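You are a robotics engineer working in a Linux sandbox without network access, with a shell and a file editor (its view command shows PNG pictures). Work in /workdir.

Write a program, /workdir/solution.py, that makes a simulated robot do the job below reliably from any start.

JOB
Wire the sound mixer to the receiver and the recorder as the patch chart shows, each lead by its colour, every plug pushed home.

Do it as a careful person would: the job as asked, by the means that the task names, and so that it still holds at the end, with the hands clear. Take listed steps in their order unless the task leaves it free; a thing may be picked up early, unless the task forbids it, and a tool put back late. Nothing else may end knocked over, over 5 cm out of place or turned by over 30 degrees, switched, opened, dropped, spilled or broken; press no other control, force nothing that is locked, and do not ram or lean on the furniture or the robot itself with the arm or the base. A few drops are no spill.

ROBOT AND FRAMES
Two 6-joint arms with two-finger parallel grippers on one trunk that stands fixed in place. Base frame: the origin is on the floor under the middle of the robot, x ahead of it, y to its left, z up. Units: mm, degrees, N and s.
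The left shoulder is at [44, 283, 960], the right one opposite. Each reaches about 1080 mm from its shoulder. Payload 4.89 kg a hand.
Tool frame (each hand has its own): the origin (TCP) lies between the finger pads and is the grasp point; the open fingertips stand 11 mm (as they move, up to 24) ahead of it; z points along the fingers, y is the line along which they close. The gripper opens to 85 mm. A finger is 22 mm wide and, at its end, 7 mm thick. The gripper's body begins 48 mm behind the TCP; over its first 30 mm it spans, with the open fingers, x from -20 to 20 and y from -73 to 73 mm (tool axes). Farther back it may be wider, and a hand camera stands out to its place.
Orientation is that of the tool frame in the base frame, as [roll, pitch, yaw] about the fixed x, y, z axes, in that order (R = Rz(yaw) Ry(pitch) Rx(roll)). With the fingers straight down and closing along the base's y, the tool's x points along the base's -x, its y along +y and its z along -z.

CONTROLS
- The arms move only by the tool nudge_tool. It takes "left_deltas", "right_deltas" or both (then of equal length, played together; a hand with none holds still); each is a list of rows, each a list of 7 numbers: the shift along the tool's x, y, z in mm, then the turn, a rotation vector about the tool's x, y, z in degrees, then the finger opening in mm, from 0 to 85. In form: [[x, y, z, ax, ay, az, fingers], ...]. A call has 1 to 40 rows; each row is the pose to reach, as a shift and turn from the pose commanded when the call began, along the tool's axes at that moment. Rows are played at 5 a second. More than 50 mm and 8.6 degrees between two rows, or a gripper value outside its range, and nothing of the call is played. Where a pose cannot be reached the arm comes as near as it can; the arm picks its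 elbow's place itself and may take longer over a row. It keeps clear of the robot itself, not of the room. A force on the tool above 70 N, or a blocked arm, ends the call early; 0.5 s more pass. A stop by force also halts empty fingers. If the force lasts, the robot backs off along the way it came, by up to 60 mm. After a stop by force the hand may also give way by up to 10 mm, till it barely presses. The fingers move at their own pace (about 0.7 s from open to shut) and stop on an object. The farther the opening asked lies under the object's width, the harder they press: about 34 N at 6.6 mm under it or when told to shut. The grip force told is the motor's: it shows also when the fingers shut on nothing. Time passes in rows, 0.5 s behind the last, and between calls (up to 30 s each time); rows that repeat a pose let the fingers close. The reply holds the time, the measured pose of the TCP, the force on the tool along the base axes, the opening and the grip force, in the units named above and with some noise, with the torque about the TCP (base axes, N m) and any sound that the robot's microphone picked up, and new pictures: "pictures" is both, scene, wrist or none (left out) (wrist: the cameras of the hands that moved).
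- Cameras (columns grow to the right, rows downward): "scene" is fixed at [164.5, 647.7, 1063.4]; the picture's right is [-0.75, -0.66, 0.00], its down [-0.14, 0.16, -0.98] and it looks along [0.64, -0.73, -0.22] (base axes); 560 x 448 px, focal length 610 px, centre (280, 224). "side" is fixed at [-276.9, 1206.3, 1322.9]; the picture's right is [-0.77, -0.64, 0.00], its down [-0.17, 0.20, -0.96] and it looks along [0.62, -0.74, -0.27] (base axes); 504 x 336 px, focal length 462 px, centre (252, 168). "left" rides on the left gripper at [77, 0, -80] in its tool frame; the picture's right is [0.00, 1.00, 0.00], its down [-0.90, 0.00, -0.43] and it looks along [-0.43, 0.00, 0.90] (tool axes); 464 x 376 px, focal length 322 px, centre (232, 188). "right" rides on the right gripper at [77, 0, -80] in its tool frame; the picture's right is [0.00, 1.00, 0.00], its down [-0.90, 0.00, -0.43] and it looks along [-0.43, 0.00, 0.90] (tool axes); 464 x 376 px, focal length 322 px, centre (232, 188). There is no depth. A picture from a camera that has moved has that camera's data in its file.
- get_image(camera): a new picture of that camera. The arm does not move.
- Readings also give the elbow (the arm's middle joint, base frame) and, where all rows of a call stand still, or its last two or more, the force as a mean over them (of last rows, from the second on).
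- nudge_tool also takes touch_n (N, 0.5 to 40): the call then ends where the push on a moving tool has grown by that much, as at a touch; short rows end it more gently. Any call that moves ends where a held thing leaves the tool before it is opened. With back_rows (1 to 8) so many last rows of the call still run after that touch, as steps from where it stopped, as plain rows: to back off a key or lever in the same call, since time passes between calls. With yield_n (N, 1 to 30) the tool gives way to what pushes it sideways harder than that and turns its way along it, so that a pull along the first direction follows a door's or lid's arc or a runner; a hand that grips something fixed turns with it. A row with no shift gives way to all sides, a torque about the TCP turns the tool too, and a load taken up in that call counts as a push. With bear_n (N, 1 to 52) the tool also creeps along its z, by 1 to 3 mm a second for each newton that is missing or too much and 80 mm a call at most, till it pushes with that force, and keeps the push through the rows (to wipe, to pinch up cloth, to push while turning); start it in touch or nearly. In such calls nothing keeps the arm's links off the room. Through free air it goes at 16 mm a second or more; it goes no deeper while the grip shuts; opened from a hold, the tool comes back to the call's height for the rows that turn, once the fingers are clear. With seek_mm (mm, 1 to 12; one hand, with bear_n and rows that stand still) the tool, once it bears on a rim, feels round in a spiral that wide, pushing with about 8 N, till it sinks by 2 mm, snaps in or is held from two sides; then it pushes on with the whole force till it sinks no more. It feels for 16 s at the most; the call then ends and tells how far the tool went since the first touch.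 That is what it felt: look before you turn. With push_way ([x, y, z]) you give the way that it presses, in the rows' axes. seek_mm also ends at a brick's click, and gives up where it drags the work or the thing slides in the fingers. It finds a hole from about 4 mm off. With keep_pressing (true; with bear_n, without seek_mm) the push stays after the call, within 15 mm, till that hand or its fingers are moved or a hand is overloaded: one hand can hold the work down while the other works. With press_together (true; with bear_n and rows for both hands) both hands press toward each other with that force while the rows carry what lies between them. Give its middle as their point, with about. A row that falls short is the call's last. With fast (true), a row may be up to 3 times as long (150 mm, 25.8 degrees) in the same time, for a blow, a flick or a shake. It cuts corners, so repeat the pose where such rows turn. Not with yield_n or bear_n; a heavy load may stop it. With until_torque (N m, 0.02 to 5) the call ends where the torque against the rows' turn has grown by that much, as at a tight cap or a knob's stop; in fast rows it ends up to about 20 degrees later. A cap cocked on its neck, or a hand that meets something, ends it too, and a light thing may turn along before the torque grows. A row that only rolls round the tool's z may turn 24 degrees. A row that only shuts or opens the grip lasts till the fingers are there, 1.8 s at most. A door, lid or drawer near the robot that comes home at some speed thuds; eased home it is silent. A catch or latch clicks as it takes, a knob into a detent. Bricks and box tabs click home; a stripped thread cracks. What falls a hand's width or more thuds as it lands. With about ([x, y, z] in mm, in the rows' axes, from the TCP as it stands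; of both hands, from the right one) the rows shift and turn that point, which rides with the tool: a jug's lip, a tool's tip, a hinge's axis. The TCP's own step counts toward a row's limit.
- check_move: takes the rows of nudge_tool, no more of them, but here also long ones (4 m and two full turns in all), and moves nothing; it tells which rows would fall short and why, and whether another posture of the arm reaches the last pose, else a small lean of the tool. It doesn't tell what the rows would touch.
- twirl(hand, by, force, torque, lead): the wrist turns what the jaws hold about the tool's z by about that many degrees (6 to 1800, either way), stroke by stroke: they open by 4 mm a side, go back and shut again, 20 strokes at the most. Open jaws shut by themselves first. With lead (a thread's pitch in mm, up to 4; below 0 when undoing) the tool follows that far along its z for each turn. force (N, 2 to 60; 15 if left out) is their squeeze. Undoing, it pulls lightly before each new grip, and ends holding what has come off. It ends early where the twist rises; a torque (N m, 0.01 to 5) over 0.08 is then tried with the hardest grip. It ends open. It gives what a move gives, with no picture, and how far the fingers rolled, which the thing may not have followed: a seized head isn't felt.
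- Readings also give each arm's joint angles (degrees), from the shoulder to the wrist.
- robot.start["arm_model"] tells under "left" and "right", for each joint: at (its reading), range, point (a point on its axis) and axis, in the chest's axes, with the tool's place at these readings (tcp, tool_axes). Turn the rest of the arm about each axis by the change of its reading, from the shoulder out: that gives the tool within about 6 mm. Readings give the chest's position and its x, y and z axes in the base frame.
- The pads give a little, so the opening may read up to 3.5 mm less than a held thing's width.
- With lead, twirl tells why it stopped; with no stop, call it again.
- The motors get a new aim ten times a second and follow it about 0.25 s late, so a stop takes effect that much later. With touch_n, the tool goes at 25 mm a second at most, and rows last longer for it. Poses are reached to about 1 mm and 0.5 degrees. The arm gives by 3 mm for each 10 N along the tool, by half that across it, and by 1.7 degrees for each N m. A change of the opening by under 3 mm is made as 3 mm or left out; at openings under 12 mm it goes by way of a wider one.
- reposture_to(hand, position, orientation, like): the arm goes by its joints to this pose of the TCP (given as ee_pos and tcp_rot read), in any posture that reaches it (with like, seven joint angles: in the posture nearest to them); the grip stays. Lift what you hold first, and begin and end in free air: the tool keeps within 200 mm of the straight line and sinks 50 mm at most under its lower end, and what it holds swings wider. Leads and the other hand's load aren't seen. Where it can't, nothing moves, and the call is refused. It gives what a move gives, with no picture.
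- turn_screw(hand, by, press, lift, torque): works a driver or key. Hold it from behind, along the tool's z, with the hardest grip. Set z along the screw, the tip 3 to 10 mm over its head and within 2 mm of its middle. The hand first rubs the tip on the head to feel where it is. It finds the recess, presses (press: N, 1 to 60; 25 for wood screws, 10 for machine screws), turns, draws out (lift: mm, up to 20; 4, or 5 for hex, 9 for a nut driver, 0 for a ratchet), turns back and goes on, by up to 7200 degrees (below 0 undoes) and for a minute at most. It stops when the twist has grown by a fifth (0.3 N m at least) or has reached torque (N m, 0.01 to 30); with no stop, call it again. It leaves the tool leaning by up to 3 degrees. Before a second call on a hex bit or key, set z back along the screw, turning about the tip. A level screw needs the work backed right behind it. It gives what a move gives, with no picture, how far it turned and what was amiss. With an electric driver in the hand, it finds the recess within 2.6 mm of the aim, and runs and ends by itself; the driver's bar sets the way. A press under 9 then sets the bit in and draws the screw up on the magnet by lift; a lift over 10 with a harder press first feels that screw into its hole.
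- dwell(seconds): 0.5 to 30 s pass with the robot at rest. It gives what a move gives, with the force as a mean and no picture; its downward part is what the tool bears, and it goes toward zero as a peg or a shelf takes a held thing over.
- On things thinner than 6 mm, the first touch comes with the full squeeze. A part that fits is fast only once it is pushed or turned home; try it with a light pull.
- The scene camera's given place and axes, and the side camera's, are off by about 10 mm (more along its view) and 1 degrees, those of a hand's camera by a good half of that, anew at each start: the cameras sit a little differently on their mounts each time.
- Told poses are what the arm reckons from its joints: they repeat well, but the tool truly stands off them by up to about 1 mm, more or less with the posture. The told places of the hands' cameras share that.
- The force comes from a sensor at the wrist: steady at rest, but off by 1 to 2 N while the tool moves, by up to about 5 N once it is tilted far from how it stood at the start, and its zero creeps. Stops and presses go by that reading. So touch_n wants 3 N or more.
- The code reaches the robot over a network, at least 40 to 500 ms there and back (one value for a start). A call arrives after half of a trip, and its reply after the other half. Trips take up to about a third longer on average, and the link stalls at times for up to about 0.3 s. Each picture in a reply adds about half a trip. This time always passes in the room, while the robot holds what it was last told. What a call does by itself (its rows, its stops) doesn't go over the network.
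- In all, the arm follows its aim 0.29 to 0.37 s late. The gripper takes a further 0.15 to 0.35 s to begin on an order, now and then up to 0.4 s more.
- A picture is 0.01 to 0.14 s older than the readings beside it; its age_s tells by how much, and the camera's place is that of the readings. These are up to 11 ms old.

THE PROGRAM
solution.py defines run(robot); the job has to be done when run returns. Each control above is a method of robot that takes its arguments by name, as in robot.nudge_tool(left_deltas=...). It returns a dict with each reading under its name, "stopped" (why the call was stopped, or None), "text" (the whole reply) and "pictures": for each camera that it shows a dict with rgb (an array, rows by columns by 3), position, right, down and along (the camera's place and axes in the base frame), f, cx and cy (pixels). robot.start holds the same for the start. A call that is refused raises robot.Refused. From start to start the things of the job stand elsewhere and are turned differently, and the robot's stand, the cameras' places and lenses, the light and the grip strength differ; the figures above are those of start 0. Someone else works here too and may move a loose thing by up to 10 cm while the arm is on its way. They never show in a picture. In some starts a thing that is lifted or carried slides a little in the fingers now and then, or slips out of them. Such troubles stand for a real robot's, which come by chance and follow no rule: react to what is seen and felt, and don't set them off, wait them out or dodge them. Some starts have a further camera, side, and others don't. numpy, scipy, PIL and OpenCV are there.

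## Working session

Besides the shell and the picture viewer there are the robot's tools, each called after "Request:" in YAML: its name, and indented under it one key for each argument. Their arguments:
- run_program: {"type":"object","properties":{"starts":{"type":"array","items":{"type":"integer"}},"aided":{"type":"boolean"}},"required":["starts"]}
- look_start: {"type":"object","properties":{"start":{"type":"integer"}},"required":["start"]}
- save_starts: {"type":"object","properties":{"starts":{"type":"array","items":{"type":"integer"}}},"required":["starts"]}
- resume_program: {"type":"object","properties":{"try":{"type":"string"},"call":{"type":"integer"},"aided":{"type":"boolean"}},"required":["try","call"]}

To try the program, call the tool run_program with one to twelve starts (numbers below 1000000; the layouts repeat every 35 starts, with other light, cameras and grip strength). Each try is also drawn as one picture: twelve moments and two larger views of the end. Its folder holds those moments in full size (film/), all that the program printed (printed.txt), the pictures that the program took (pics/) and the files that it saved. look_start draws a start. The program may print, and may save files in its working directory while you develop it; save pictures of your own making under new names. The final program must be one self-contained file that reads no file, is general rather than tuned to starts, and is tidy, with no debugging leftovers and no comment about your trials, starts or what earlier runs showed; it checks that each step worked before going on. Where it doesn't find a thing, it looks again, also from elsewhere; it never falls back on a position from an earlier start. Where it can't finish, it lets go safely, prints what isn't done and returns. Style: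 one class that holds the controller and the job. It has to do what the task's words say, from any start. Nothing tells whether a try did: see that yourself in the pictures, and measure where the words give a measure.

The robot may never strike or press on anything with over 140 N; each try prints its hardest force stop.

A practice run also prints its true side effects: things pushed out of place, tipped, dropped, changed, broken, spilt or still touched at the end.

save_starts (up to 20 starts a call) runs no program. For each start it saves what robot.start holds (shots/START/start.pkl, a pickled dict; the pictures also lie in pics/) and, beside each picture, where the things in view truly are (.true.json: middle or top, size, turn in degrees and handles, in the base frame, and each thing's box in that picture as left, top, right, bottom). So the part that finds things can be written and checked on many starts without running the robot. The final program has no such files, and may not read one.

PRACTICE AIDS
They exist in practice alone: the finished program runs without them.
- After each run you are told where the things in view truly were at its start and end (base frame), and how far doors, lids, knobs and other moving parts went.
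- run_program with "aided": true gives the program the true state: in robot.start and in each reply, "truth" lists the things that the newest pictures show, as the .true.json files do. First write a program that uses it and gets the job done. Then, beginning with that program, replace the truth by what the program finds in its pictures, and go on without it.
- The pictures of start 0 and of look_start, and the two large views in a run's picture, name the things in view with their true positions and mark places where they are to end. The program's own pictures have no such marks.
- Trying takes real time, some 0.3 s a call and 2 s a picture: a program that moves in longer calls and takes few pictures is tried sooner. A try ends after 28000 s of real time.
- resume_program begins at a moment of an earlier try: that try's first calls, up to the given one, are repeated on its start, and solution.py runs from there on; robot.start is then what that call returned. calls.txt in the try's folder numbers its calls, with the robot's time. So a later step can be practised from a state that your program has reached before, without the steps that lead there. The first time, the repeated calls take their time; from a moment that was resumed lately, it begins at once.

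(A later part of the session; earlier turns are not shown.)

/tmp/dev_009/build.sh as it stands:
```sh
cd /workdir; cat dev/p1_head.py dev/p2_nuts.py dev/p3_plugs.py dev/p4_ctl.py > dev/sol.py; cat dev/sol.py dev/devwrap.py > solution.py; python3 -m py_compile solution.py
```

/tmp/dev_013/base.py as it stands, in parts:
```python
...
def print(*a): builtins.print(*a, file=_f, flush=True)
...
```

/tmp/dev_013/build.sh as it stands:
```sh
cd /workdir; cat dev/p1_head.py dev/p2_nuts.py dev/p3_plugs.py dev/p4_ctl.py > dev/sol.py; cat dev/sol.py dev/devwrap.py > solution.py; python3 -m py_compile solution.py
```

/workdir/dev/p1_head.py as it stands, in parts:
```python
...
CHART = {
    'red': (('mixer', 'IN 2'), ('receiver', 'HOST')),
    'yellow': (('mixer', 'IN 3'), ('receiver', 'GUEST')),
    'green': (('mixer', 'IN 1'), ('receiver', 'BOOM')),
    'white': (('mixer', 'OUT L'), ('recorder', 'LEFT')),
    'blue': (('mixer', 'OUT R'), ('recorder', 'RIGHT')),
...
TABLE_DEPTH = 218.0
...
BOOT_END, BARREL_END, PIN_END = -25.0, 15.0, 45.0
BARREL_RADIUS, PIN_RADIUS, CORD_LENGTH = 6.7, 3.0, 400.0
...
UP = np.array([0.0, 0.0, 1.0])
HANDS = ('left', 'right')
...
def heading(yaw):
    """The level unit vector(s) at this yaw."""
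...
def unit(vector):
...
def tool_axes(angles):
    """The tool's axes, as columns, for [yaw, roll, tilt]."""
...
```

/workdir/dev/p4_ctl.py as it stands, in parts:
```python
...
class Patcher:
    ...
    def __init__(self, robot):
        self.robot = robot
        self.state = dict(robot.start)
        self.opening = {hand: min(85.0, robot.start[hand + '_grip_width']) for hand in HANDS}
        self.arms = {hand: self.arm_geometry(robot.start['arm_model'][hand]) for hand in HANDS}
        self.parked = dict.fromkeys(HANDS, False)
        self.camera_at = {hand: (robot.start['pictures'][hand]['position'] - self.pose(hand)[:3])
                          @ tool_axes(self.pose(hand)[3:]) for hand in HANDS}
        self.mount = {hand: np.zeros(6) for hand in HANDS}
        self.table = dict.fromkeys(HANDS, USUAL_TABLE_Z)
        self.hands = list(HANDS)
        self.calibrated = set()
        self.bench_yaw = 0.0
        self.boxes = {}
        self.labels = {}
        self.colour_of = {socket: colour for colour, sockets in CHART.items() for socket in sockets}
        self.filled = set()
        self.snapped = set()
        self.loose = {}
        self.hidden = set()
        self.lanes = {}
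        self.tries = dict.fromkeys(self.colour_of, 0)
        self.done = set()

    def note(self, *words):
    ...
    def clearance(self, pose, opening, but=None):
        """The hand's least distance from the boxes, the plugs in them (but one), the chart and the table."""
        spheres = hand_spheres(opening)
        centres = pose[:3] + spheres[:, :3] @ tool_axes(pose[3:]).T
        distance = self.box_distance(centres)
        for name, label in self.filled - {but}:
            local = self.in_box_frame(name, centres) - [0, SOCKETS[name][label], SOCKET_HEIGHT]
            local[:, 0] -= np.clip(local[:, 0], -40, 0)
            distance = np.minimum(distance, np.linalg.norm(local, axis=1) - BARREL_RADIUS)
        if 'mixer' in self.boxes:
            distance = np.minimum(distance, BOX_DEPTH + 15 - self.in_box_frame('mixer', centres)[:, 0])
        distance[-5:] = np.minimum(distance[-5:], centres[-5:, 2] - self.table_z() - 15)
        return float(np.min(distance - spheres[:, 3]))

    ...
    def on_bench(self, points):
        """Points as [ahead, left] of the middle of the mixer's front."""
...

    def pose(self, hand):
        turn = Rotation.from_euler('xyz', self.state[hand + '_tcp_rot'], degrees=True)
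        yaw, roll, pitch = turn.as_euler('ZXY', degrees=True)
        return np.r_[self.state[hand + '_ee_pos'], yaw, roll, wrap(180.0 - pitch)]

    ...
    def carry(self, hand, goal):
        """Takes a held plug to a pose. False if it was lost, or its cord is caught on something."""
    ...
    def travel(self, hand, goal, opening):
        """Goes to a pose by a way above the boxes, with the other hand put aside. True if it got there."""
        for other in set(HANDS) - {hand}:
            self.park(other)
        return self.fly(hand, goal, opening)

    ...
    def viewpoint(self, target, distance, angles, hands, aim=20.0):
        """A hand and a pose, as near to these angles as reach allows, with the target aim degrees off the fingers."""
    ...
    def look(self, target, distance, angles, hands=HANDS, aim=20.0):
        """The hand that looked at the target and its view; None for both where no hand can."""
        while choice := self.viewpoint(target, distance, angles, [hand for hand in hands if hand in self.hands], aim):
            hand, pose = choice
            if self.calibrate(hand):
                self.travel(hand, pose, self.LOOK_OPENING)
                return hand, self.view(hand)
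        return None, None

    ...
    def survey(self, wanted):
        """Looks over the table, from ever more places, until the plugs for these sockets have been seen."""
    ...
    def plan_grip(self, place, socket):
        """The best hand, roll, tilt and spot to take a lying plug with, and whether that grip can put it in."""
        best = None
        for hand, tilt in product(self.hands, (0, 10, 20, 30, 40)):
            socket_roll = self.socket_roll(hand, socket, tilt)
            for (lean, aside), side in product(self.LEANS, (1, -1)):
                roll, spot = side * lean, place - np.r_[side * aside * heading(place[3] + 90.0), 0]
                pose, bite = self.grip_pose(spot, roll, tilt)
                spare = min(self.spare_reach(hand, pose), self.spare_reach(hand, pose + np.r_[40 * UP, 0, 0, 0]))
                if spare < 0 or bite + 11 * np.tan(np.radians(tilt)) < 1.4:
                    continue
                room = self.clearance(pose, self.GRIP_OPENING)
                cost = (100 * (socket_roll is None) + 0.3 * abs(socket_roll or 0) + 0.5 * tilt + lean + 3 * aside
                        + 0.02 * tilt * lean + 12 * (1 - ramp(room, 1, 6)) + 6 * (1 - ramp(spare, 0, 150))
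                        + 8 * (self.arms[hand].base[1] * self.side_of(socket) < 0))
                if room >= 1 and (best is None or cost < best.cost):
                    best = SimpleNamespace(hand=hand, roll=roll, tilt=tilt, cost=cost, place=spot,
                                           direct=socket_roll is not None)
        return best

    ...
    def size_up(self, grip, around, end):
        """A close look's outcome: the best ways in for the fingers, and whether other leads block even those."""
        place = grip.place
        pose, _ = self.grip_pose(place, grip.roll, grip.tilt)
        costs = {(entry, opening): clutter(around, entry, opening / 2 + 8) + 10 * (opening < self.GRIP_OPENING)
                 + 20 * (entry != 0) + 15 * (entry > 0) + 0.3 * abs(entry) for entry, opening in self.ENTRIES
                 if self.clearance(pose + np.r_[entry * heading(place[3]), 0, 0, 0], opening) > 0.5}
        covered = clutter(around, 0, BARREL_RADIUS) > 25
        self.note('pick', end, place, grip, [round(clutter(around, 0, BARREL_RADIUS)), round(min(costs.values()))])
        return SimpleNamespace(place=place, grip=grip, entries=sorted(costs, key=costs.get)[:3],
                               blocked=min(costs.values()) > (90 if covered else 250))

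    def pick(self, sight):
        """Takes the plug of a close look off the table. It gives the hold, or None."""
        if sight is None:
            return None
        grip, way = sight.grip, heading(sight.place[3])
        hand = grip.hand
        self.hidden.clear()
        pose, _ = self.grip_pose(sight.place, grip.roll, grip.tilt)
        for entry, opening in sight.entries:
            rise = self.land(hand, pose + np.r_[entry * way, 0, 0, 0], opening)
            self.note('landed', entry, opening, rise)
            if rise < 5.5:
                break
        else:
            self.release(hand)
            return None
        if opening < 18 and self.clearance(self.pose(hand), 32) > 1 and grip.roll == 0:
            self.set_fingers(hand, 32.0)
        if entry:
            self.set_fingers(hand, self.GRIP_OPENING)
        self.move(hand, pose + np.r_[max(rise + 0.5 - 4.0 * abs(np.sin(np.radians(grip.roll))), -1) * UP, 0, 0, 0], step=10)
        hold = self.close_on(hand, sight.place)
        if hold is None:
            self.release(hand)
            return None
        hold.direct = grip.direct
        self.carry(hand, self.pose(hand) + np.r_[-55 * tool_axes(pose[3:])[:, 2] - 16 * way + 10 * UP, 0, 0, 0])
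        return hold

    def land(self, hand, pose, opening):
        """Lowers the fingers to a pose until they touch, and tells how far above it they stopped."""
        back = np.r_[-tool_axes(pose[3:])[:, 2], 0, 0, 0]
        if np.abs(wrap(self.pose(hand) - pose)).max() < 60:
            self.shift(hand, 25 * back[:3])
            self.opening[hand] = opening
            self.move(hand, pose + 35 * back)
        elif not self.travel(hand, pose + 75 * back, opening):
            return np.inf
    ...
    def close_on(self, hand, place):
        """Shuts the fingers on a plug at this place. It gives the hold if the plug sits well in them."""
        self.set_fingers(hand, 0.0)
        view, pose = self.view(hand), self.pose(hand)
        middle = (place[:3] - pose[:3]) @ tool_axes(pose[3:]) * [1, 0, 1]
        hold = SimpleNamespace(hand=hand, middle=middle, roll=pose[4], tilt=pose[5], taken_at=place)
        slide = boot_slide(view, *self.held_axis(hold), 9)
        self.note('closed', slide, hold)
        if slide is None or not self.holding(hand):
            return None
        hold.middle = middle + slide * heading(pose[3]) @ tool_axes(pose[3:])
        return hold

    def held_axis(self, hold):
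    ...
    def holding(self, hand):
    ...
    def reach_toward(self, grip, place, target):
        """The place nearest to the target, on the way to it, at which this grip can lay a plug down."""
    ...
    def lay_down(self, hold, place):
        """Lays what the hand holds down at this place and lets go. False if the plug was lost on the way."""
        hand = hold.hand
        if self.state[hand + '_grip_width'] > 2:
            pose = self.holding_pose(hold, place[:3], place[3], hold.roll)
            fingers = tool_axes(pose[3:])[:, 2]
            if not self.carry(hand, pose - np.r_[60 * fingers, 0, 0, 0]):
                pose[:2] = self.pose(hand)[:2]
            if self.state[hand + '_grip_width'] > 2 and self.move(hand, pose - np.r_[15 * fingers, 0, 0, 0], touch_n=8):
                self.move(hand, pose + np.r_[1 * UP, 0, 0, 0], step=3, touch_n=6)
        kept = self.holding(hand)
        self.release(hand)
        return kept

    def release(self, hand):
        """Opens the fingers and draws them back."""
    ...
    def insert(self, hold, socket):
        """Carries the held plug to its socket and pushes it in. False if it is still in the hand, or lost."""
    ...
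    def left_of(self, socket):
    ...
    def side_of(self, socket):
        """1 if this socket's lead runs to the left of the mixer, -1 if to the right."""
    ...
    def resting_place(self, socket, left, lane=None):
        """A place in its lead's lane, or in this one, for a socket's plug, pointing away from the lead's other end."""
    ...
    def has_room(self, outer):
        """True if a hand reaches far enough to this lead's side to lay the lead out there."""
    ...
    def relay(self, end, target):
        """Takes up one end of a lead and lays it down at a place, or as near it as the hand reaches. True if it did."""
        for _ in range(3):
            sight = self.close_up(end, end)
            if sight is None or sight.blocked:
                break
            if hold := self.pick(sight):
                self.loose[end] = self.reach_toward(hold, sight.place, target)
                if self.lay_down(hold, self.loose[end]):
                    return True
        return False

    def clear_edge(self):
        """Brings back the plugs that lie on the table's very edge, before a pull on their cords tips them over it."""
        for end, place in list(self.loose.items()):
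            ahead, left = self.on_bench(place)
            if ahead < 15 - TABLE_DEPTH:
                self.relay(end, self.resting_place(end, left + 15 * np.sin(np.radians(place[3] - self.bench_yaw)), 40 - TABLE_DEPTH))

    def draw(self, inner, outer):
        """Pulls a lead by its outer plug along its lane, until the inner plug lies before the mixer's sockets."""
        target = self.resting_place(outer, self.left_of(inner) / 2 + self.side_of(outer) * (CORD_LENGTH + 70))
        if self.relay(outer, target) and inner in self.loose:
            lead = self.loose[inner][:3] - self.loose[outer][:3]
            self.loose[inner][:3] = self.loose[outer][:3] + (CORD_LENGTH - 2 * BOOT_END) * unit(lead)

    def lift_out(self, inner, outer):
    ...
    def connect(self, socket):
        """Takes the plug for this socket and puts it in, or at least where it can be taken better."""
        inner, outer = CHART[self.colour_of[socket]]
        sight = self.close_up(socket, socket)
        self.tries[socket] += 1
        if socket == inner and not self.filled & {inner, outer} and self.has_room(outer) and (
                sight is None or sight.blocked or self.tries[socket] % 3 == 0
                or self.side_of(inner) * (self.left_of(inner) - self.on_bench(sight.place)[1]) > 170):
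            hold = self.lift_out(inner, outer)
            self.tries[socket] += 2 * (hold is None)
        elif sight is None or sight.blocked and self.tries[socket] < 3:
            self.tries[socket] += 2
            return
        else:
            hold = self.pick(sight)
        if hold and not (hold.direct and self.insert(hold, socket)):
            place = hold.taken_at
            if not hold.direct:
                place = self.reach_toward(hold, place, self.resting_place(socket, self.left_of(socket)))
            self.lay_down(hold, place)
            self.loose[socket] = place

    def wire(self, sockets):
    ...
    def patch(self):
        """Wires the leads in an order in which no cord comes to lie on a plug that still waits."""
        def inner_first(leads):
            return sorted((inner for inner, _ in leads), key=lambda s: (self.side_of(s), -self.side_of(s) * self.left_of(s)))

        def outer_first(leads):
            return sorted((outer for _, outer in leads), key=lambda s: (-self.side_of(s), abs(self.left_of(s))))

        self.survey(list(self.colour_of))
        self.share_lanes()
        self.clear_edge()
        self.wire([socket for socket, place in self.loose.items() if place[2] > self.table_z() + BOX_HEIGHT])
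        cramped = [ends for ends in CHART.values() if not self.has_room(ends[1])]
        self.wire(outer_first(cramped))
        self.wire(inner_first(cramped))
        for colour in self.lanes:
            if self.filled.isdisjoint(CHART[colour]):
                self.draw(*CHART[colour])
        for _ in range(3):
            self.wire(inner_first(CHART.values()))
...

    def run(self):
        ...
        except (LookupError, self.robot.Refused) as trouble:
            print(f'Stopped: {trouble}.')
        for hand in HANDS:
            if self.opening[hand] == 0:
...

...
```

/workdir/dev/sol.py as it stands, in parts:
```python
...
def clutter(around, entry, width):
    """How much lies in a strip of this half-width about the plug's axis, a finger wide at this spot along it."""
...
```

View /workdir/dev/o.png

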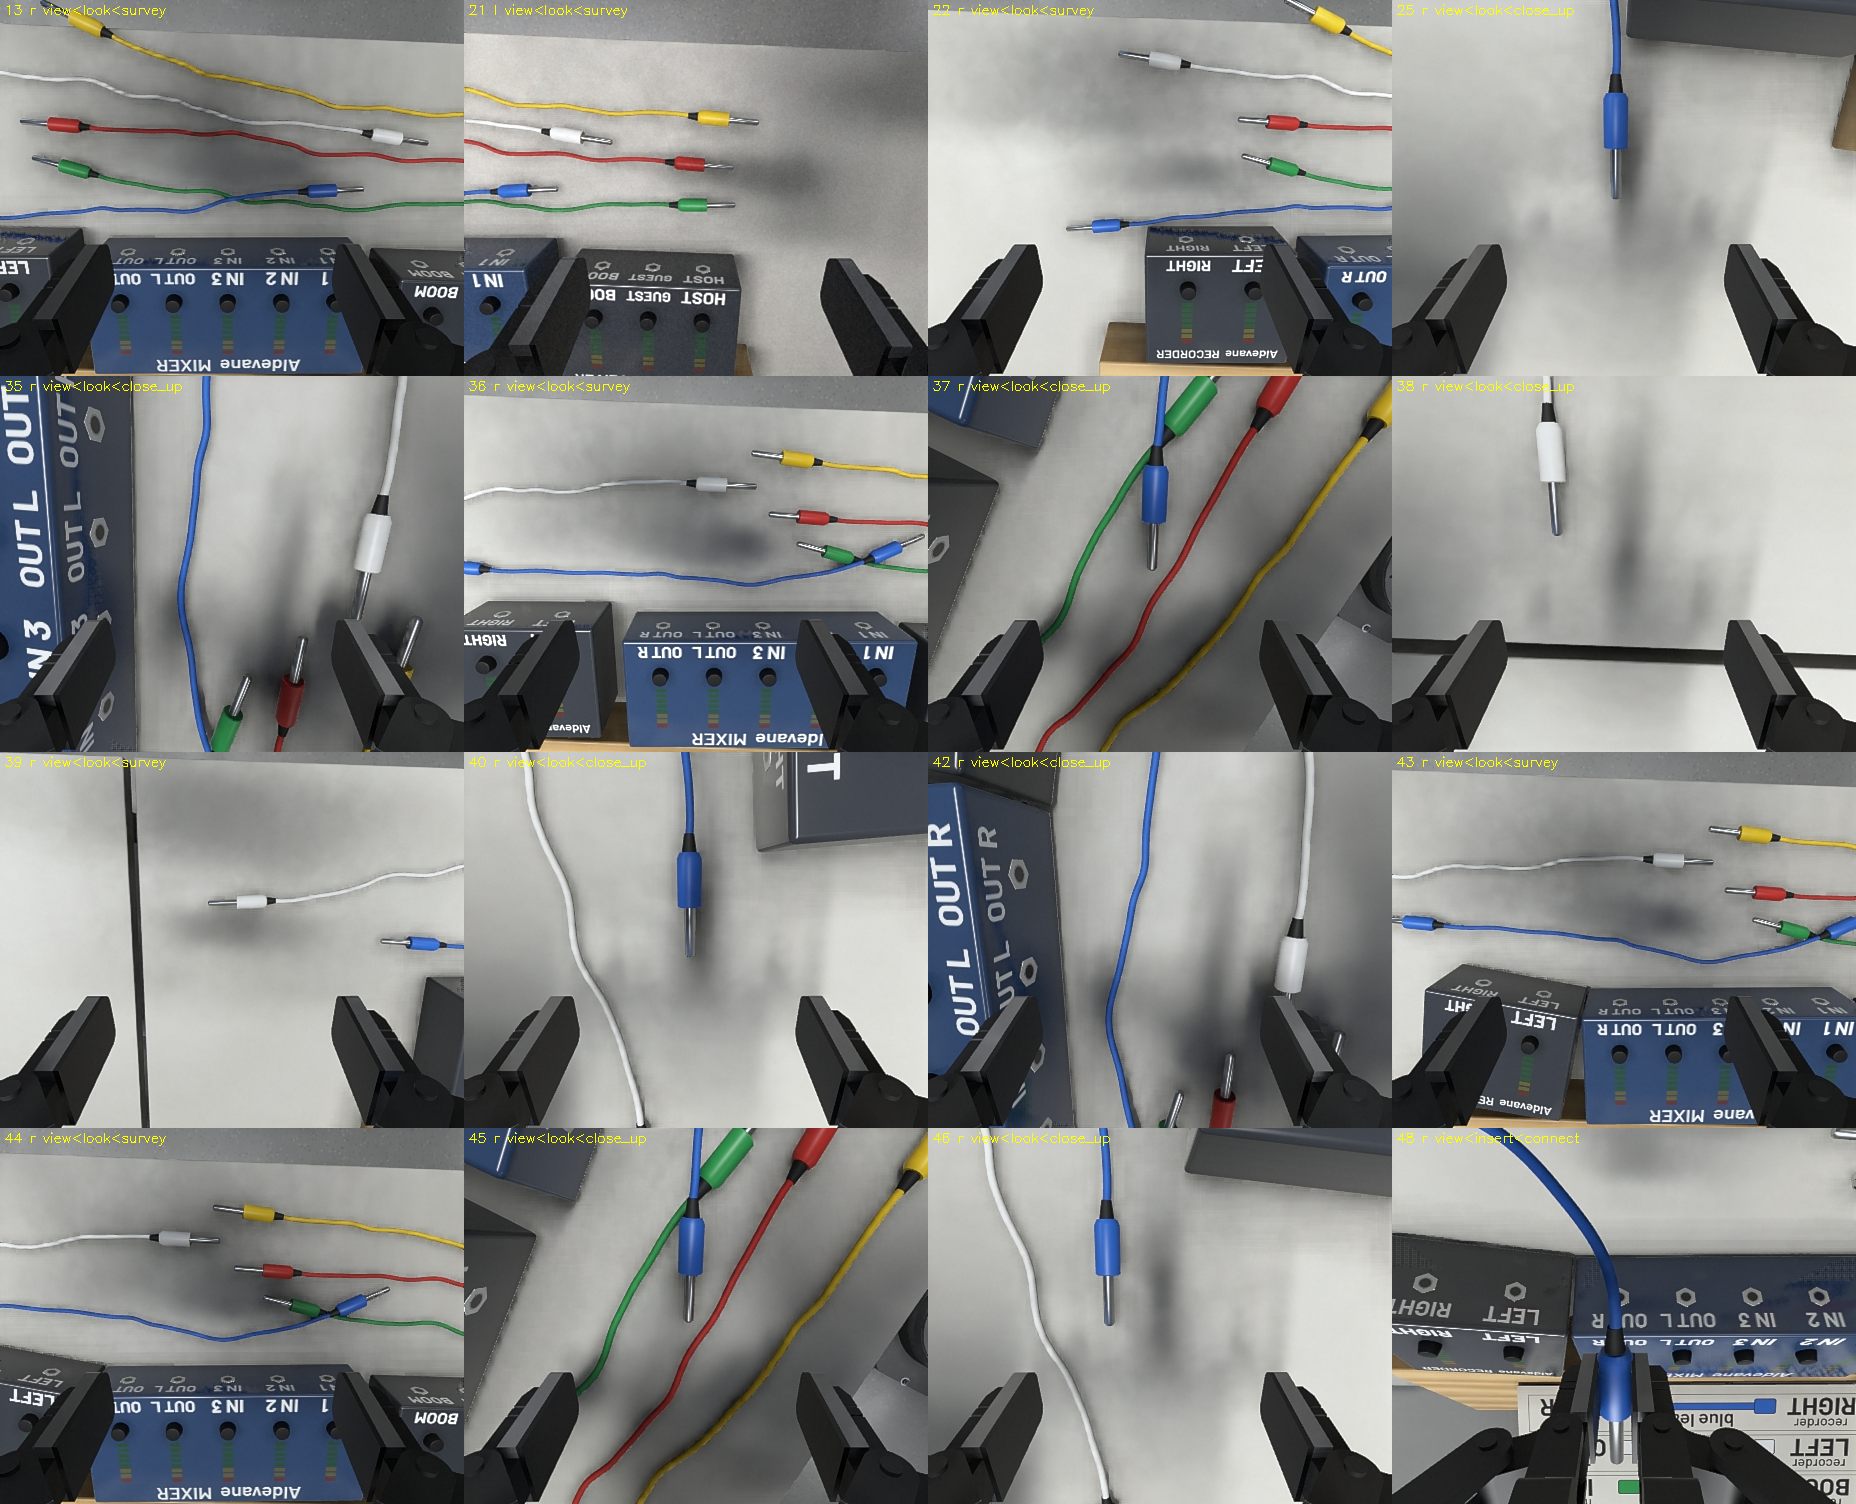

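```bash
cd /workdir && cp -r dev /tmp/dev_015 && grep -c "pushed False" runs/01[2-5]*/log.txt | grep -v ':0' ; python - <<'E'
p='dev/p4_ctl.py'; s=open(p).read()
def rep(a,b,n=1):
    global s
    assert s.count(a)==n,(a,s.count(a)); s=s.replace(a,b)
rep("""        self.hands = list(HANDS)
""","""        self.hands = list(HANDS)
        self.busy = set()
""")
rep('''        """The hand's least distance from the boxes, the plugs in them (but one), the chart and the table."""''',
    '''        """The hand's least distance from the boxes, the plugs in them (but one), the chart, the table and a busy hand."""''')
rep("""        distance[-5:] = np.minimum(""","""        for hand in self.busy:
            distance = np.minimum(distance, np.linalg.norm(centres[:, :2] - self.pose(hand)[:2], axis=1) - 250)
        distance[-5:] = np.minimum(""")
rep("""        for other in set(HANDS) - {hand}:
""","""        for other in set(HANDS) - self.busy - {hand}:
""")
rep("""        while choice := self.viewpoint(target, distance, angles, [hand for hand in hands if hand in self.hands], aim):""",
    """        while choice := self.viewpoint(target, distance, angles, [hand for hand in self.free_hands() if hand in hands], aim):""")
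rep("""        for hand, tilt in product(self.hands, (0, 10, 20, 30, 40)):""","""        for hand, tilt in product(self.free_hands(), (0, 10, 20, 30, 40)):""")
rep("""    def pose(self, hand):
""","""    def free_hands(self):
        return [hand for hand in self.hands if hand not in self.busy]

    def pose(self, hand):
""")
rep("""                               blocked=min(costs.values()) > (90 if covered else 250))""",
    """                               blocked=min(costs.values()) > (90 if covered else 250),
                               pin_covered=clutter(around, 30, PIN_RADIUS + 1) > 12)""")
rep("""        hold.direct = grip.direct
        self.carry(hand, self.pose(hand) + np.r_[-55 * tool_axes(pose[3:])[:, 2] - 16 * way + 10 * UP, 0, 0, 0])
        return hold
""","""        hold.direct = grip.direct
        if sight.pin_covered:
            self.back_up(hand, 24, 2 * UP)
        self.back_up(hand, 16, 15 * UP - 60 * tool_axes(pose[3:])[:, 2])
        return hold

    def back_up(self, hand, length, lift):
        \"\"\"Lifts a held plug, and where there is room takes it backward, which draws its pin from under other cords.\"\"\"
        pose = self.pose(hand)
        back = pose - np.r_[length * heading(pose[3]), 0, 0, 0]
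        self.carry(hand, (back if self.clearance(back, 16) > 1.5 else pose) + np.r_[lift, 0, 0, 0])
""")
rep('''        """Shuts the fingers on a plug at this place. It gives the hold if the plug sits well in them."""''',
    '''        """Shuts the fingers on a plug at this place. It gives the hold, which is sure if the plug sits well; or None."""''')
rep("""        if slide is None or not self.holding(hand):
            return None
        hold.middle = middle + slide * heading(pose[3]) @ tool_axes(pose[3:])
        return hold
""","""        hold.sure = slide is not None
        if hold.sure:
            hold.middle = middle + slide * heading(pose[3]) @ tool_axes(pose[3:])
        return hold if self.holding(hand) else None
""")
rep('''        """Lays what the hand holds down at this place and lets go. False if the plug was lost on the way."""''',
    '''        """Lowers what the hand holds onto the table at this place. False if the plug was lost on the way."""''')
rep("""        kept = self.holding(hand)
        self.release(hand)
        return kept
""","""        return self.holding(hand)
""")
rep('''        """Takes up one end of a lead and lays it down at a place, or as near it as the hand reaches. True if it did."""''',
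    '''        """Takes one end of a lead to a place, or as near it as reach allows. It gives the hand that still holds it there."""''')
rep("""                if self.lay_down(hold, self.loose[end]):
                    return True
        return False
""","""                if self.lay_down(hold, self.loose[end]):
                    return hold.hand
                self.release(hold.hand)
        return None
""")
rep("""            if ahead < 15 - TABLE_DEPTH:
                self.relay(end, self.resting_place(end, left + 15 * np.sin(np.radians(place[3] - self.bench_yaw)), 40 - TABLE_DEPTH))
""","""            target = self.resting_place(end, left + 15 * np.sin(np.radians(place[3] - self.bench_yaw)), 40 - TABLE_DEPTH)
            if ahead < 15 - TABLE_DEPTH and (hand := self.relay(end, target)):
                self.release(hand)
""")
rep('''        """Pulls a lead by its outer plug along its lane, until the inner plug lies before the mixer's sockets."""
        target = self.resting_place(outer, self.left_of(inner) / 2 + self.side_of(outer) * (CORD_LENGTH + 70))
        if self.relay(outer, target) and inner in self.loose:
            lead = self.loose[inner][:3] - self.loose[outer][:3]
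            self.loose[inner][:3] = self.loose[outer][:3] + (CORD_LENGTH - 2 * BOOT_END) * unit(lead)
''','''        """Pulls a lead along its lane until its inner plug lies before the mixer. It gives the hand that holds it."""
        target = self.resting_place(outer, self.left_of(inner) / 2 + self.side_of(outer) * (CORD_LENGTH + 70))
        hand = self.relay(outer, target)
        if hand and inner in self.loose:
            lead = self.loose[inner][:3] - self.loose[outer][:3]
            self.loose[inner][:3] = self.loose[outer][:3] + (CORD_LENGTH - 2 * BOOT_END) * unit(lead)
        return hand

    def spread(self):
        """Draws each lead to its own side. Where one drags another back, the two hands pull them apart."""
        drawn = {hand: {} for hand in HANDS}
        for colour in self.lanes:
            inner, outer = CHART[colour]
            hand = self.filled.isdisjoint(CHART[colour]) and self.draw(inner, outer)
            if hand:
                drawn[hand][outer] = self.on_bench(self.loose[outer])[1]
                self.busy = {hand}
                for other in self.free_hands():
                    self.draw_again(drawn[other])
                self.busy = set()
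                self.hidden.clear()
                self.release(hand)

    def draw_again(self, lefts):
        """Draws those leads once more whose outer plugs no longer lie as far out as they were laid."""
        self.survey(list(lefts))
        for outer, left in lefts.items():
            if outer in self.loose and self.side_of(outer) * (left - self.on_bench(self.loose[outer])[1]) > 35:
                self.note('again', outer)
                if hand := self.draw(*CHART[self.colour_of[outer]]):
                    self.release(hand)
''')
rep("""        if hold and not (hold.direct and self.insert(hold, socket)):
            place = hold.taken_at
            if not hold.direct:
                place = self.reach_toward(hold, place, self.resting_place(socket, self.left_of(socket)))
            self.lay_down(hold, place)
            self.loose[socket] = place
""","""        if hold and not (hold.direct and hold.sure and self.insert(hold, socket)):
            place = hold.taken_at
            if not (hold.direct and hold.sure) or self.tries[socket] > 1:
                far = socket == outer and hold.direct and self.has_room(outer)
                left = self.left_of(inner) + self.side_of(outer) * (CORD_LENGTH - 50) if far else self.left_of(socket)
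                place = self.reach_toward(hold, place, self.resting_place(socket, left))
            self.lay_down(hold, place)
            self.release(hold.hand)
            self.loose[socket] = place
""")
rep("""        for colour in self.lanes:
            if self.filled.isdisjoint(CHART[colour]):
                self.draw(*CHART[colour])
""","""        self.spread()
""")
rep("""            print(f'Stopped: {trouble}.')
""","""            print(f'Stopped: {trouble}.')
""")
rep("""        self.note('pick', end, place, grip, [round(clutter(around, 0, BARREL_RADIUS)), round(min(costs.values()))])""",
    """        self.note('pick', end, place, grip, [round(clutter(around, 0, BARREL_RADIUS)), round(min(costs.values())), round(clutter(around, 30, PIN_RADIUS + 1))])""")
open(p,'w').write(s)
E
bash dev/build.sh; cat dev/res.py
```

```text
runs/012_start10/log.txt:2
runs/012_start13/log.txt:2
runs/012_start17/log.txt:1
runs/012_start30/log.txt:1
runs/012_start6/log.txt:4
runs/013_start58/log.txt:2
runs/014_start43/log.txt:2
runs/014_start51/log.txt:2
runs/014_start59/log.txt:2
runs/015_start78/log.txt:10
runs/015_start91/log.txt:1
"""res.py RUNPREFIX: one line per try"""
import sys,glob,re,os
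for d in sorted(glob.glob(f'/workdir/runs/{sys.argv[1]}*'),key=lambda d:(d.split('/')[-1][:3],int(d.split('start')[1]))):
    if not os.path.exists(d+'/log.txt'): continue
    L=open(d+'/log.txt').read().split('\n')
    calls=[l for l in L if l[:1].isdigit()]
    end=[l for l in L if l.startswith('# END')]
    n=lambda w:sum(w in l for l in L)
    print(d.split('/')[-1],'calls',len(calls),'t',calls[-1].split()[1],'pics',n('PIC'),'picks',n('# pick'),'lift',n('# lift'),'STOP',n('STOP'),'thud',n('thud'),re.sub(r"\('\w+', '([\w ]+)'\)",r'\1',end[0][6:]) if end else 'running')
```

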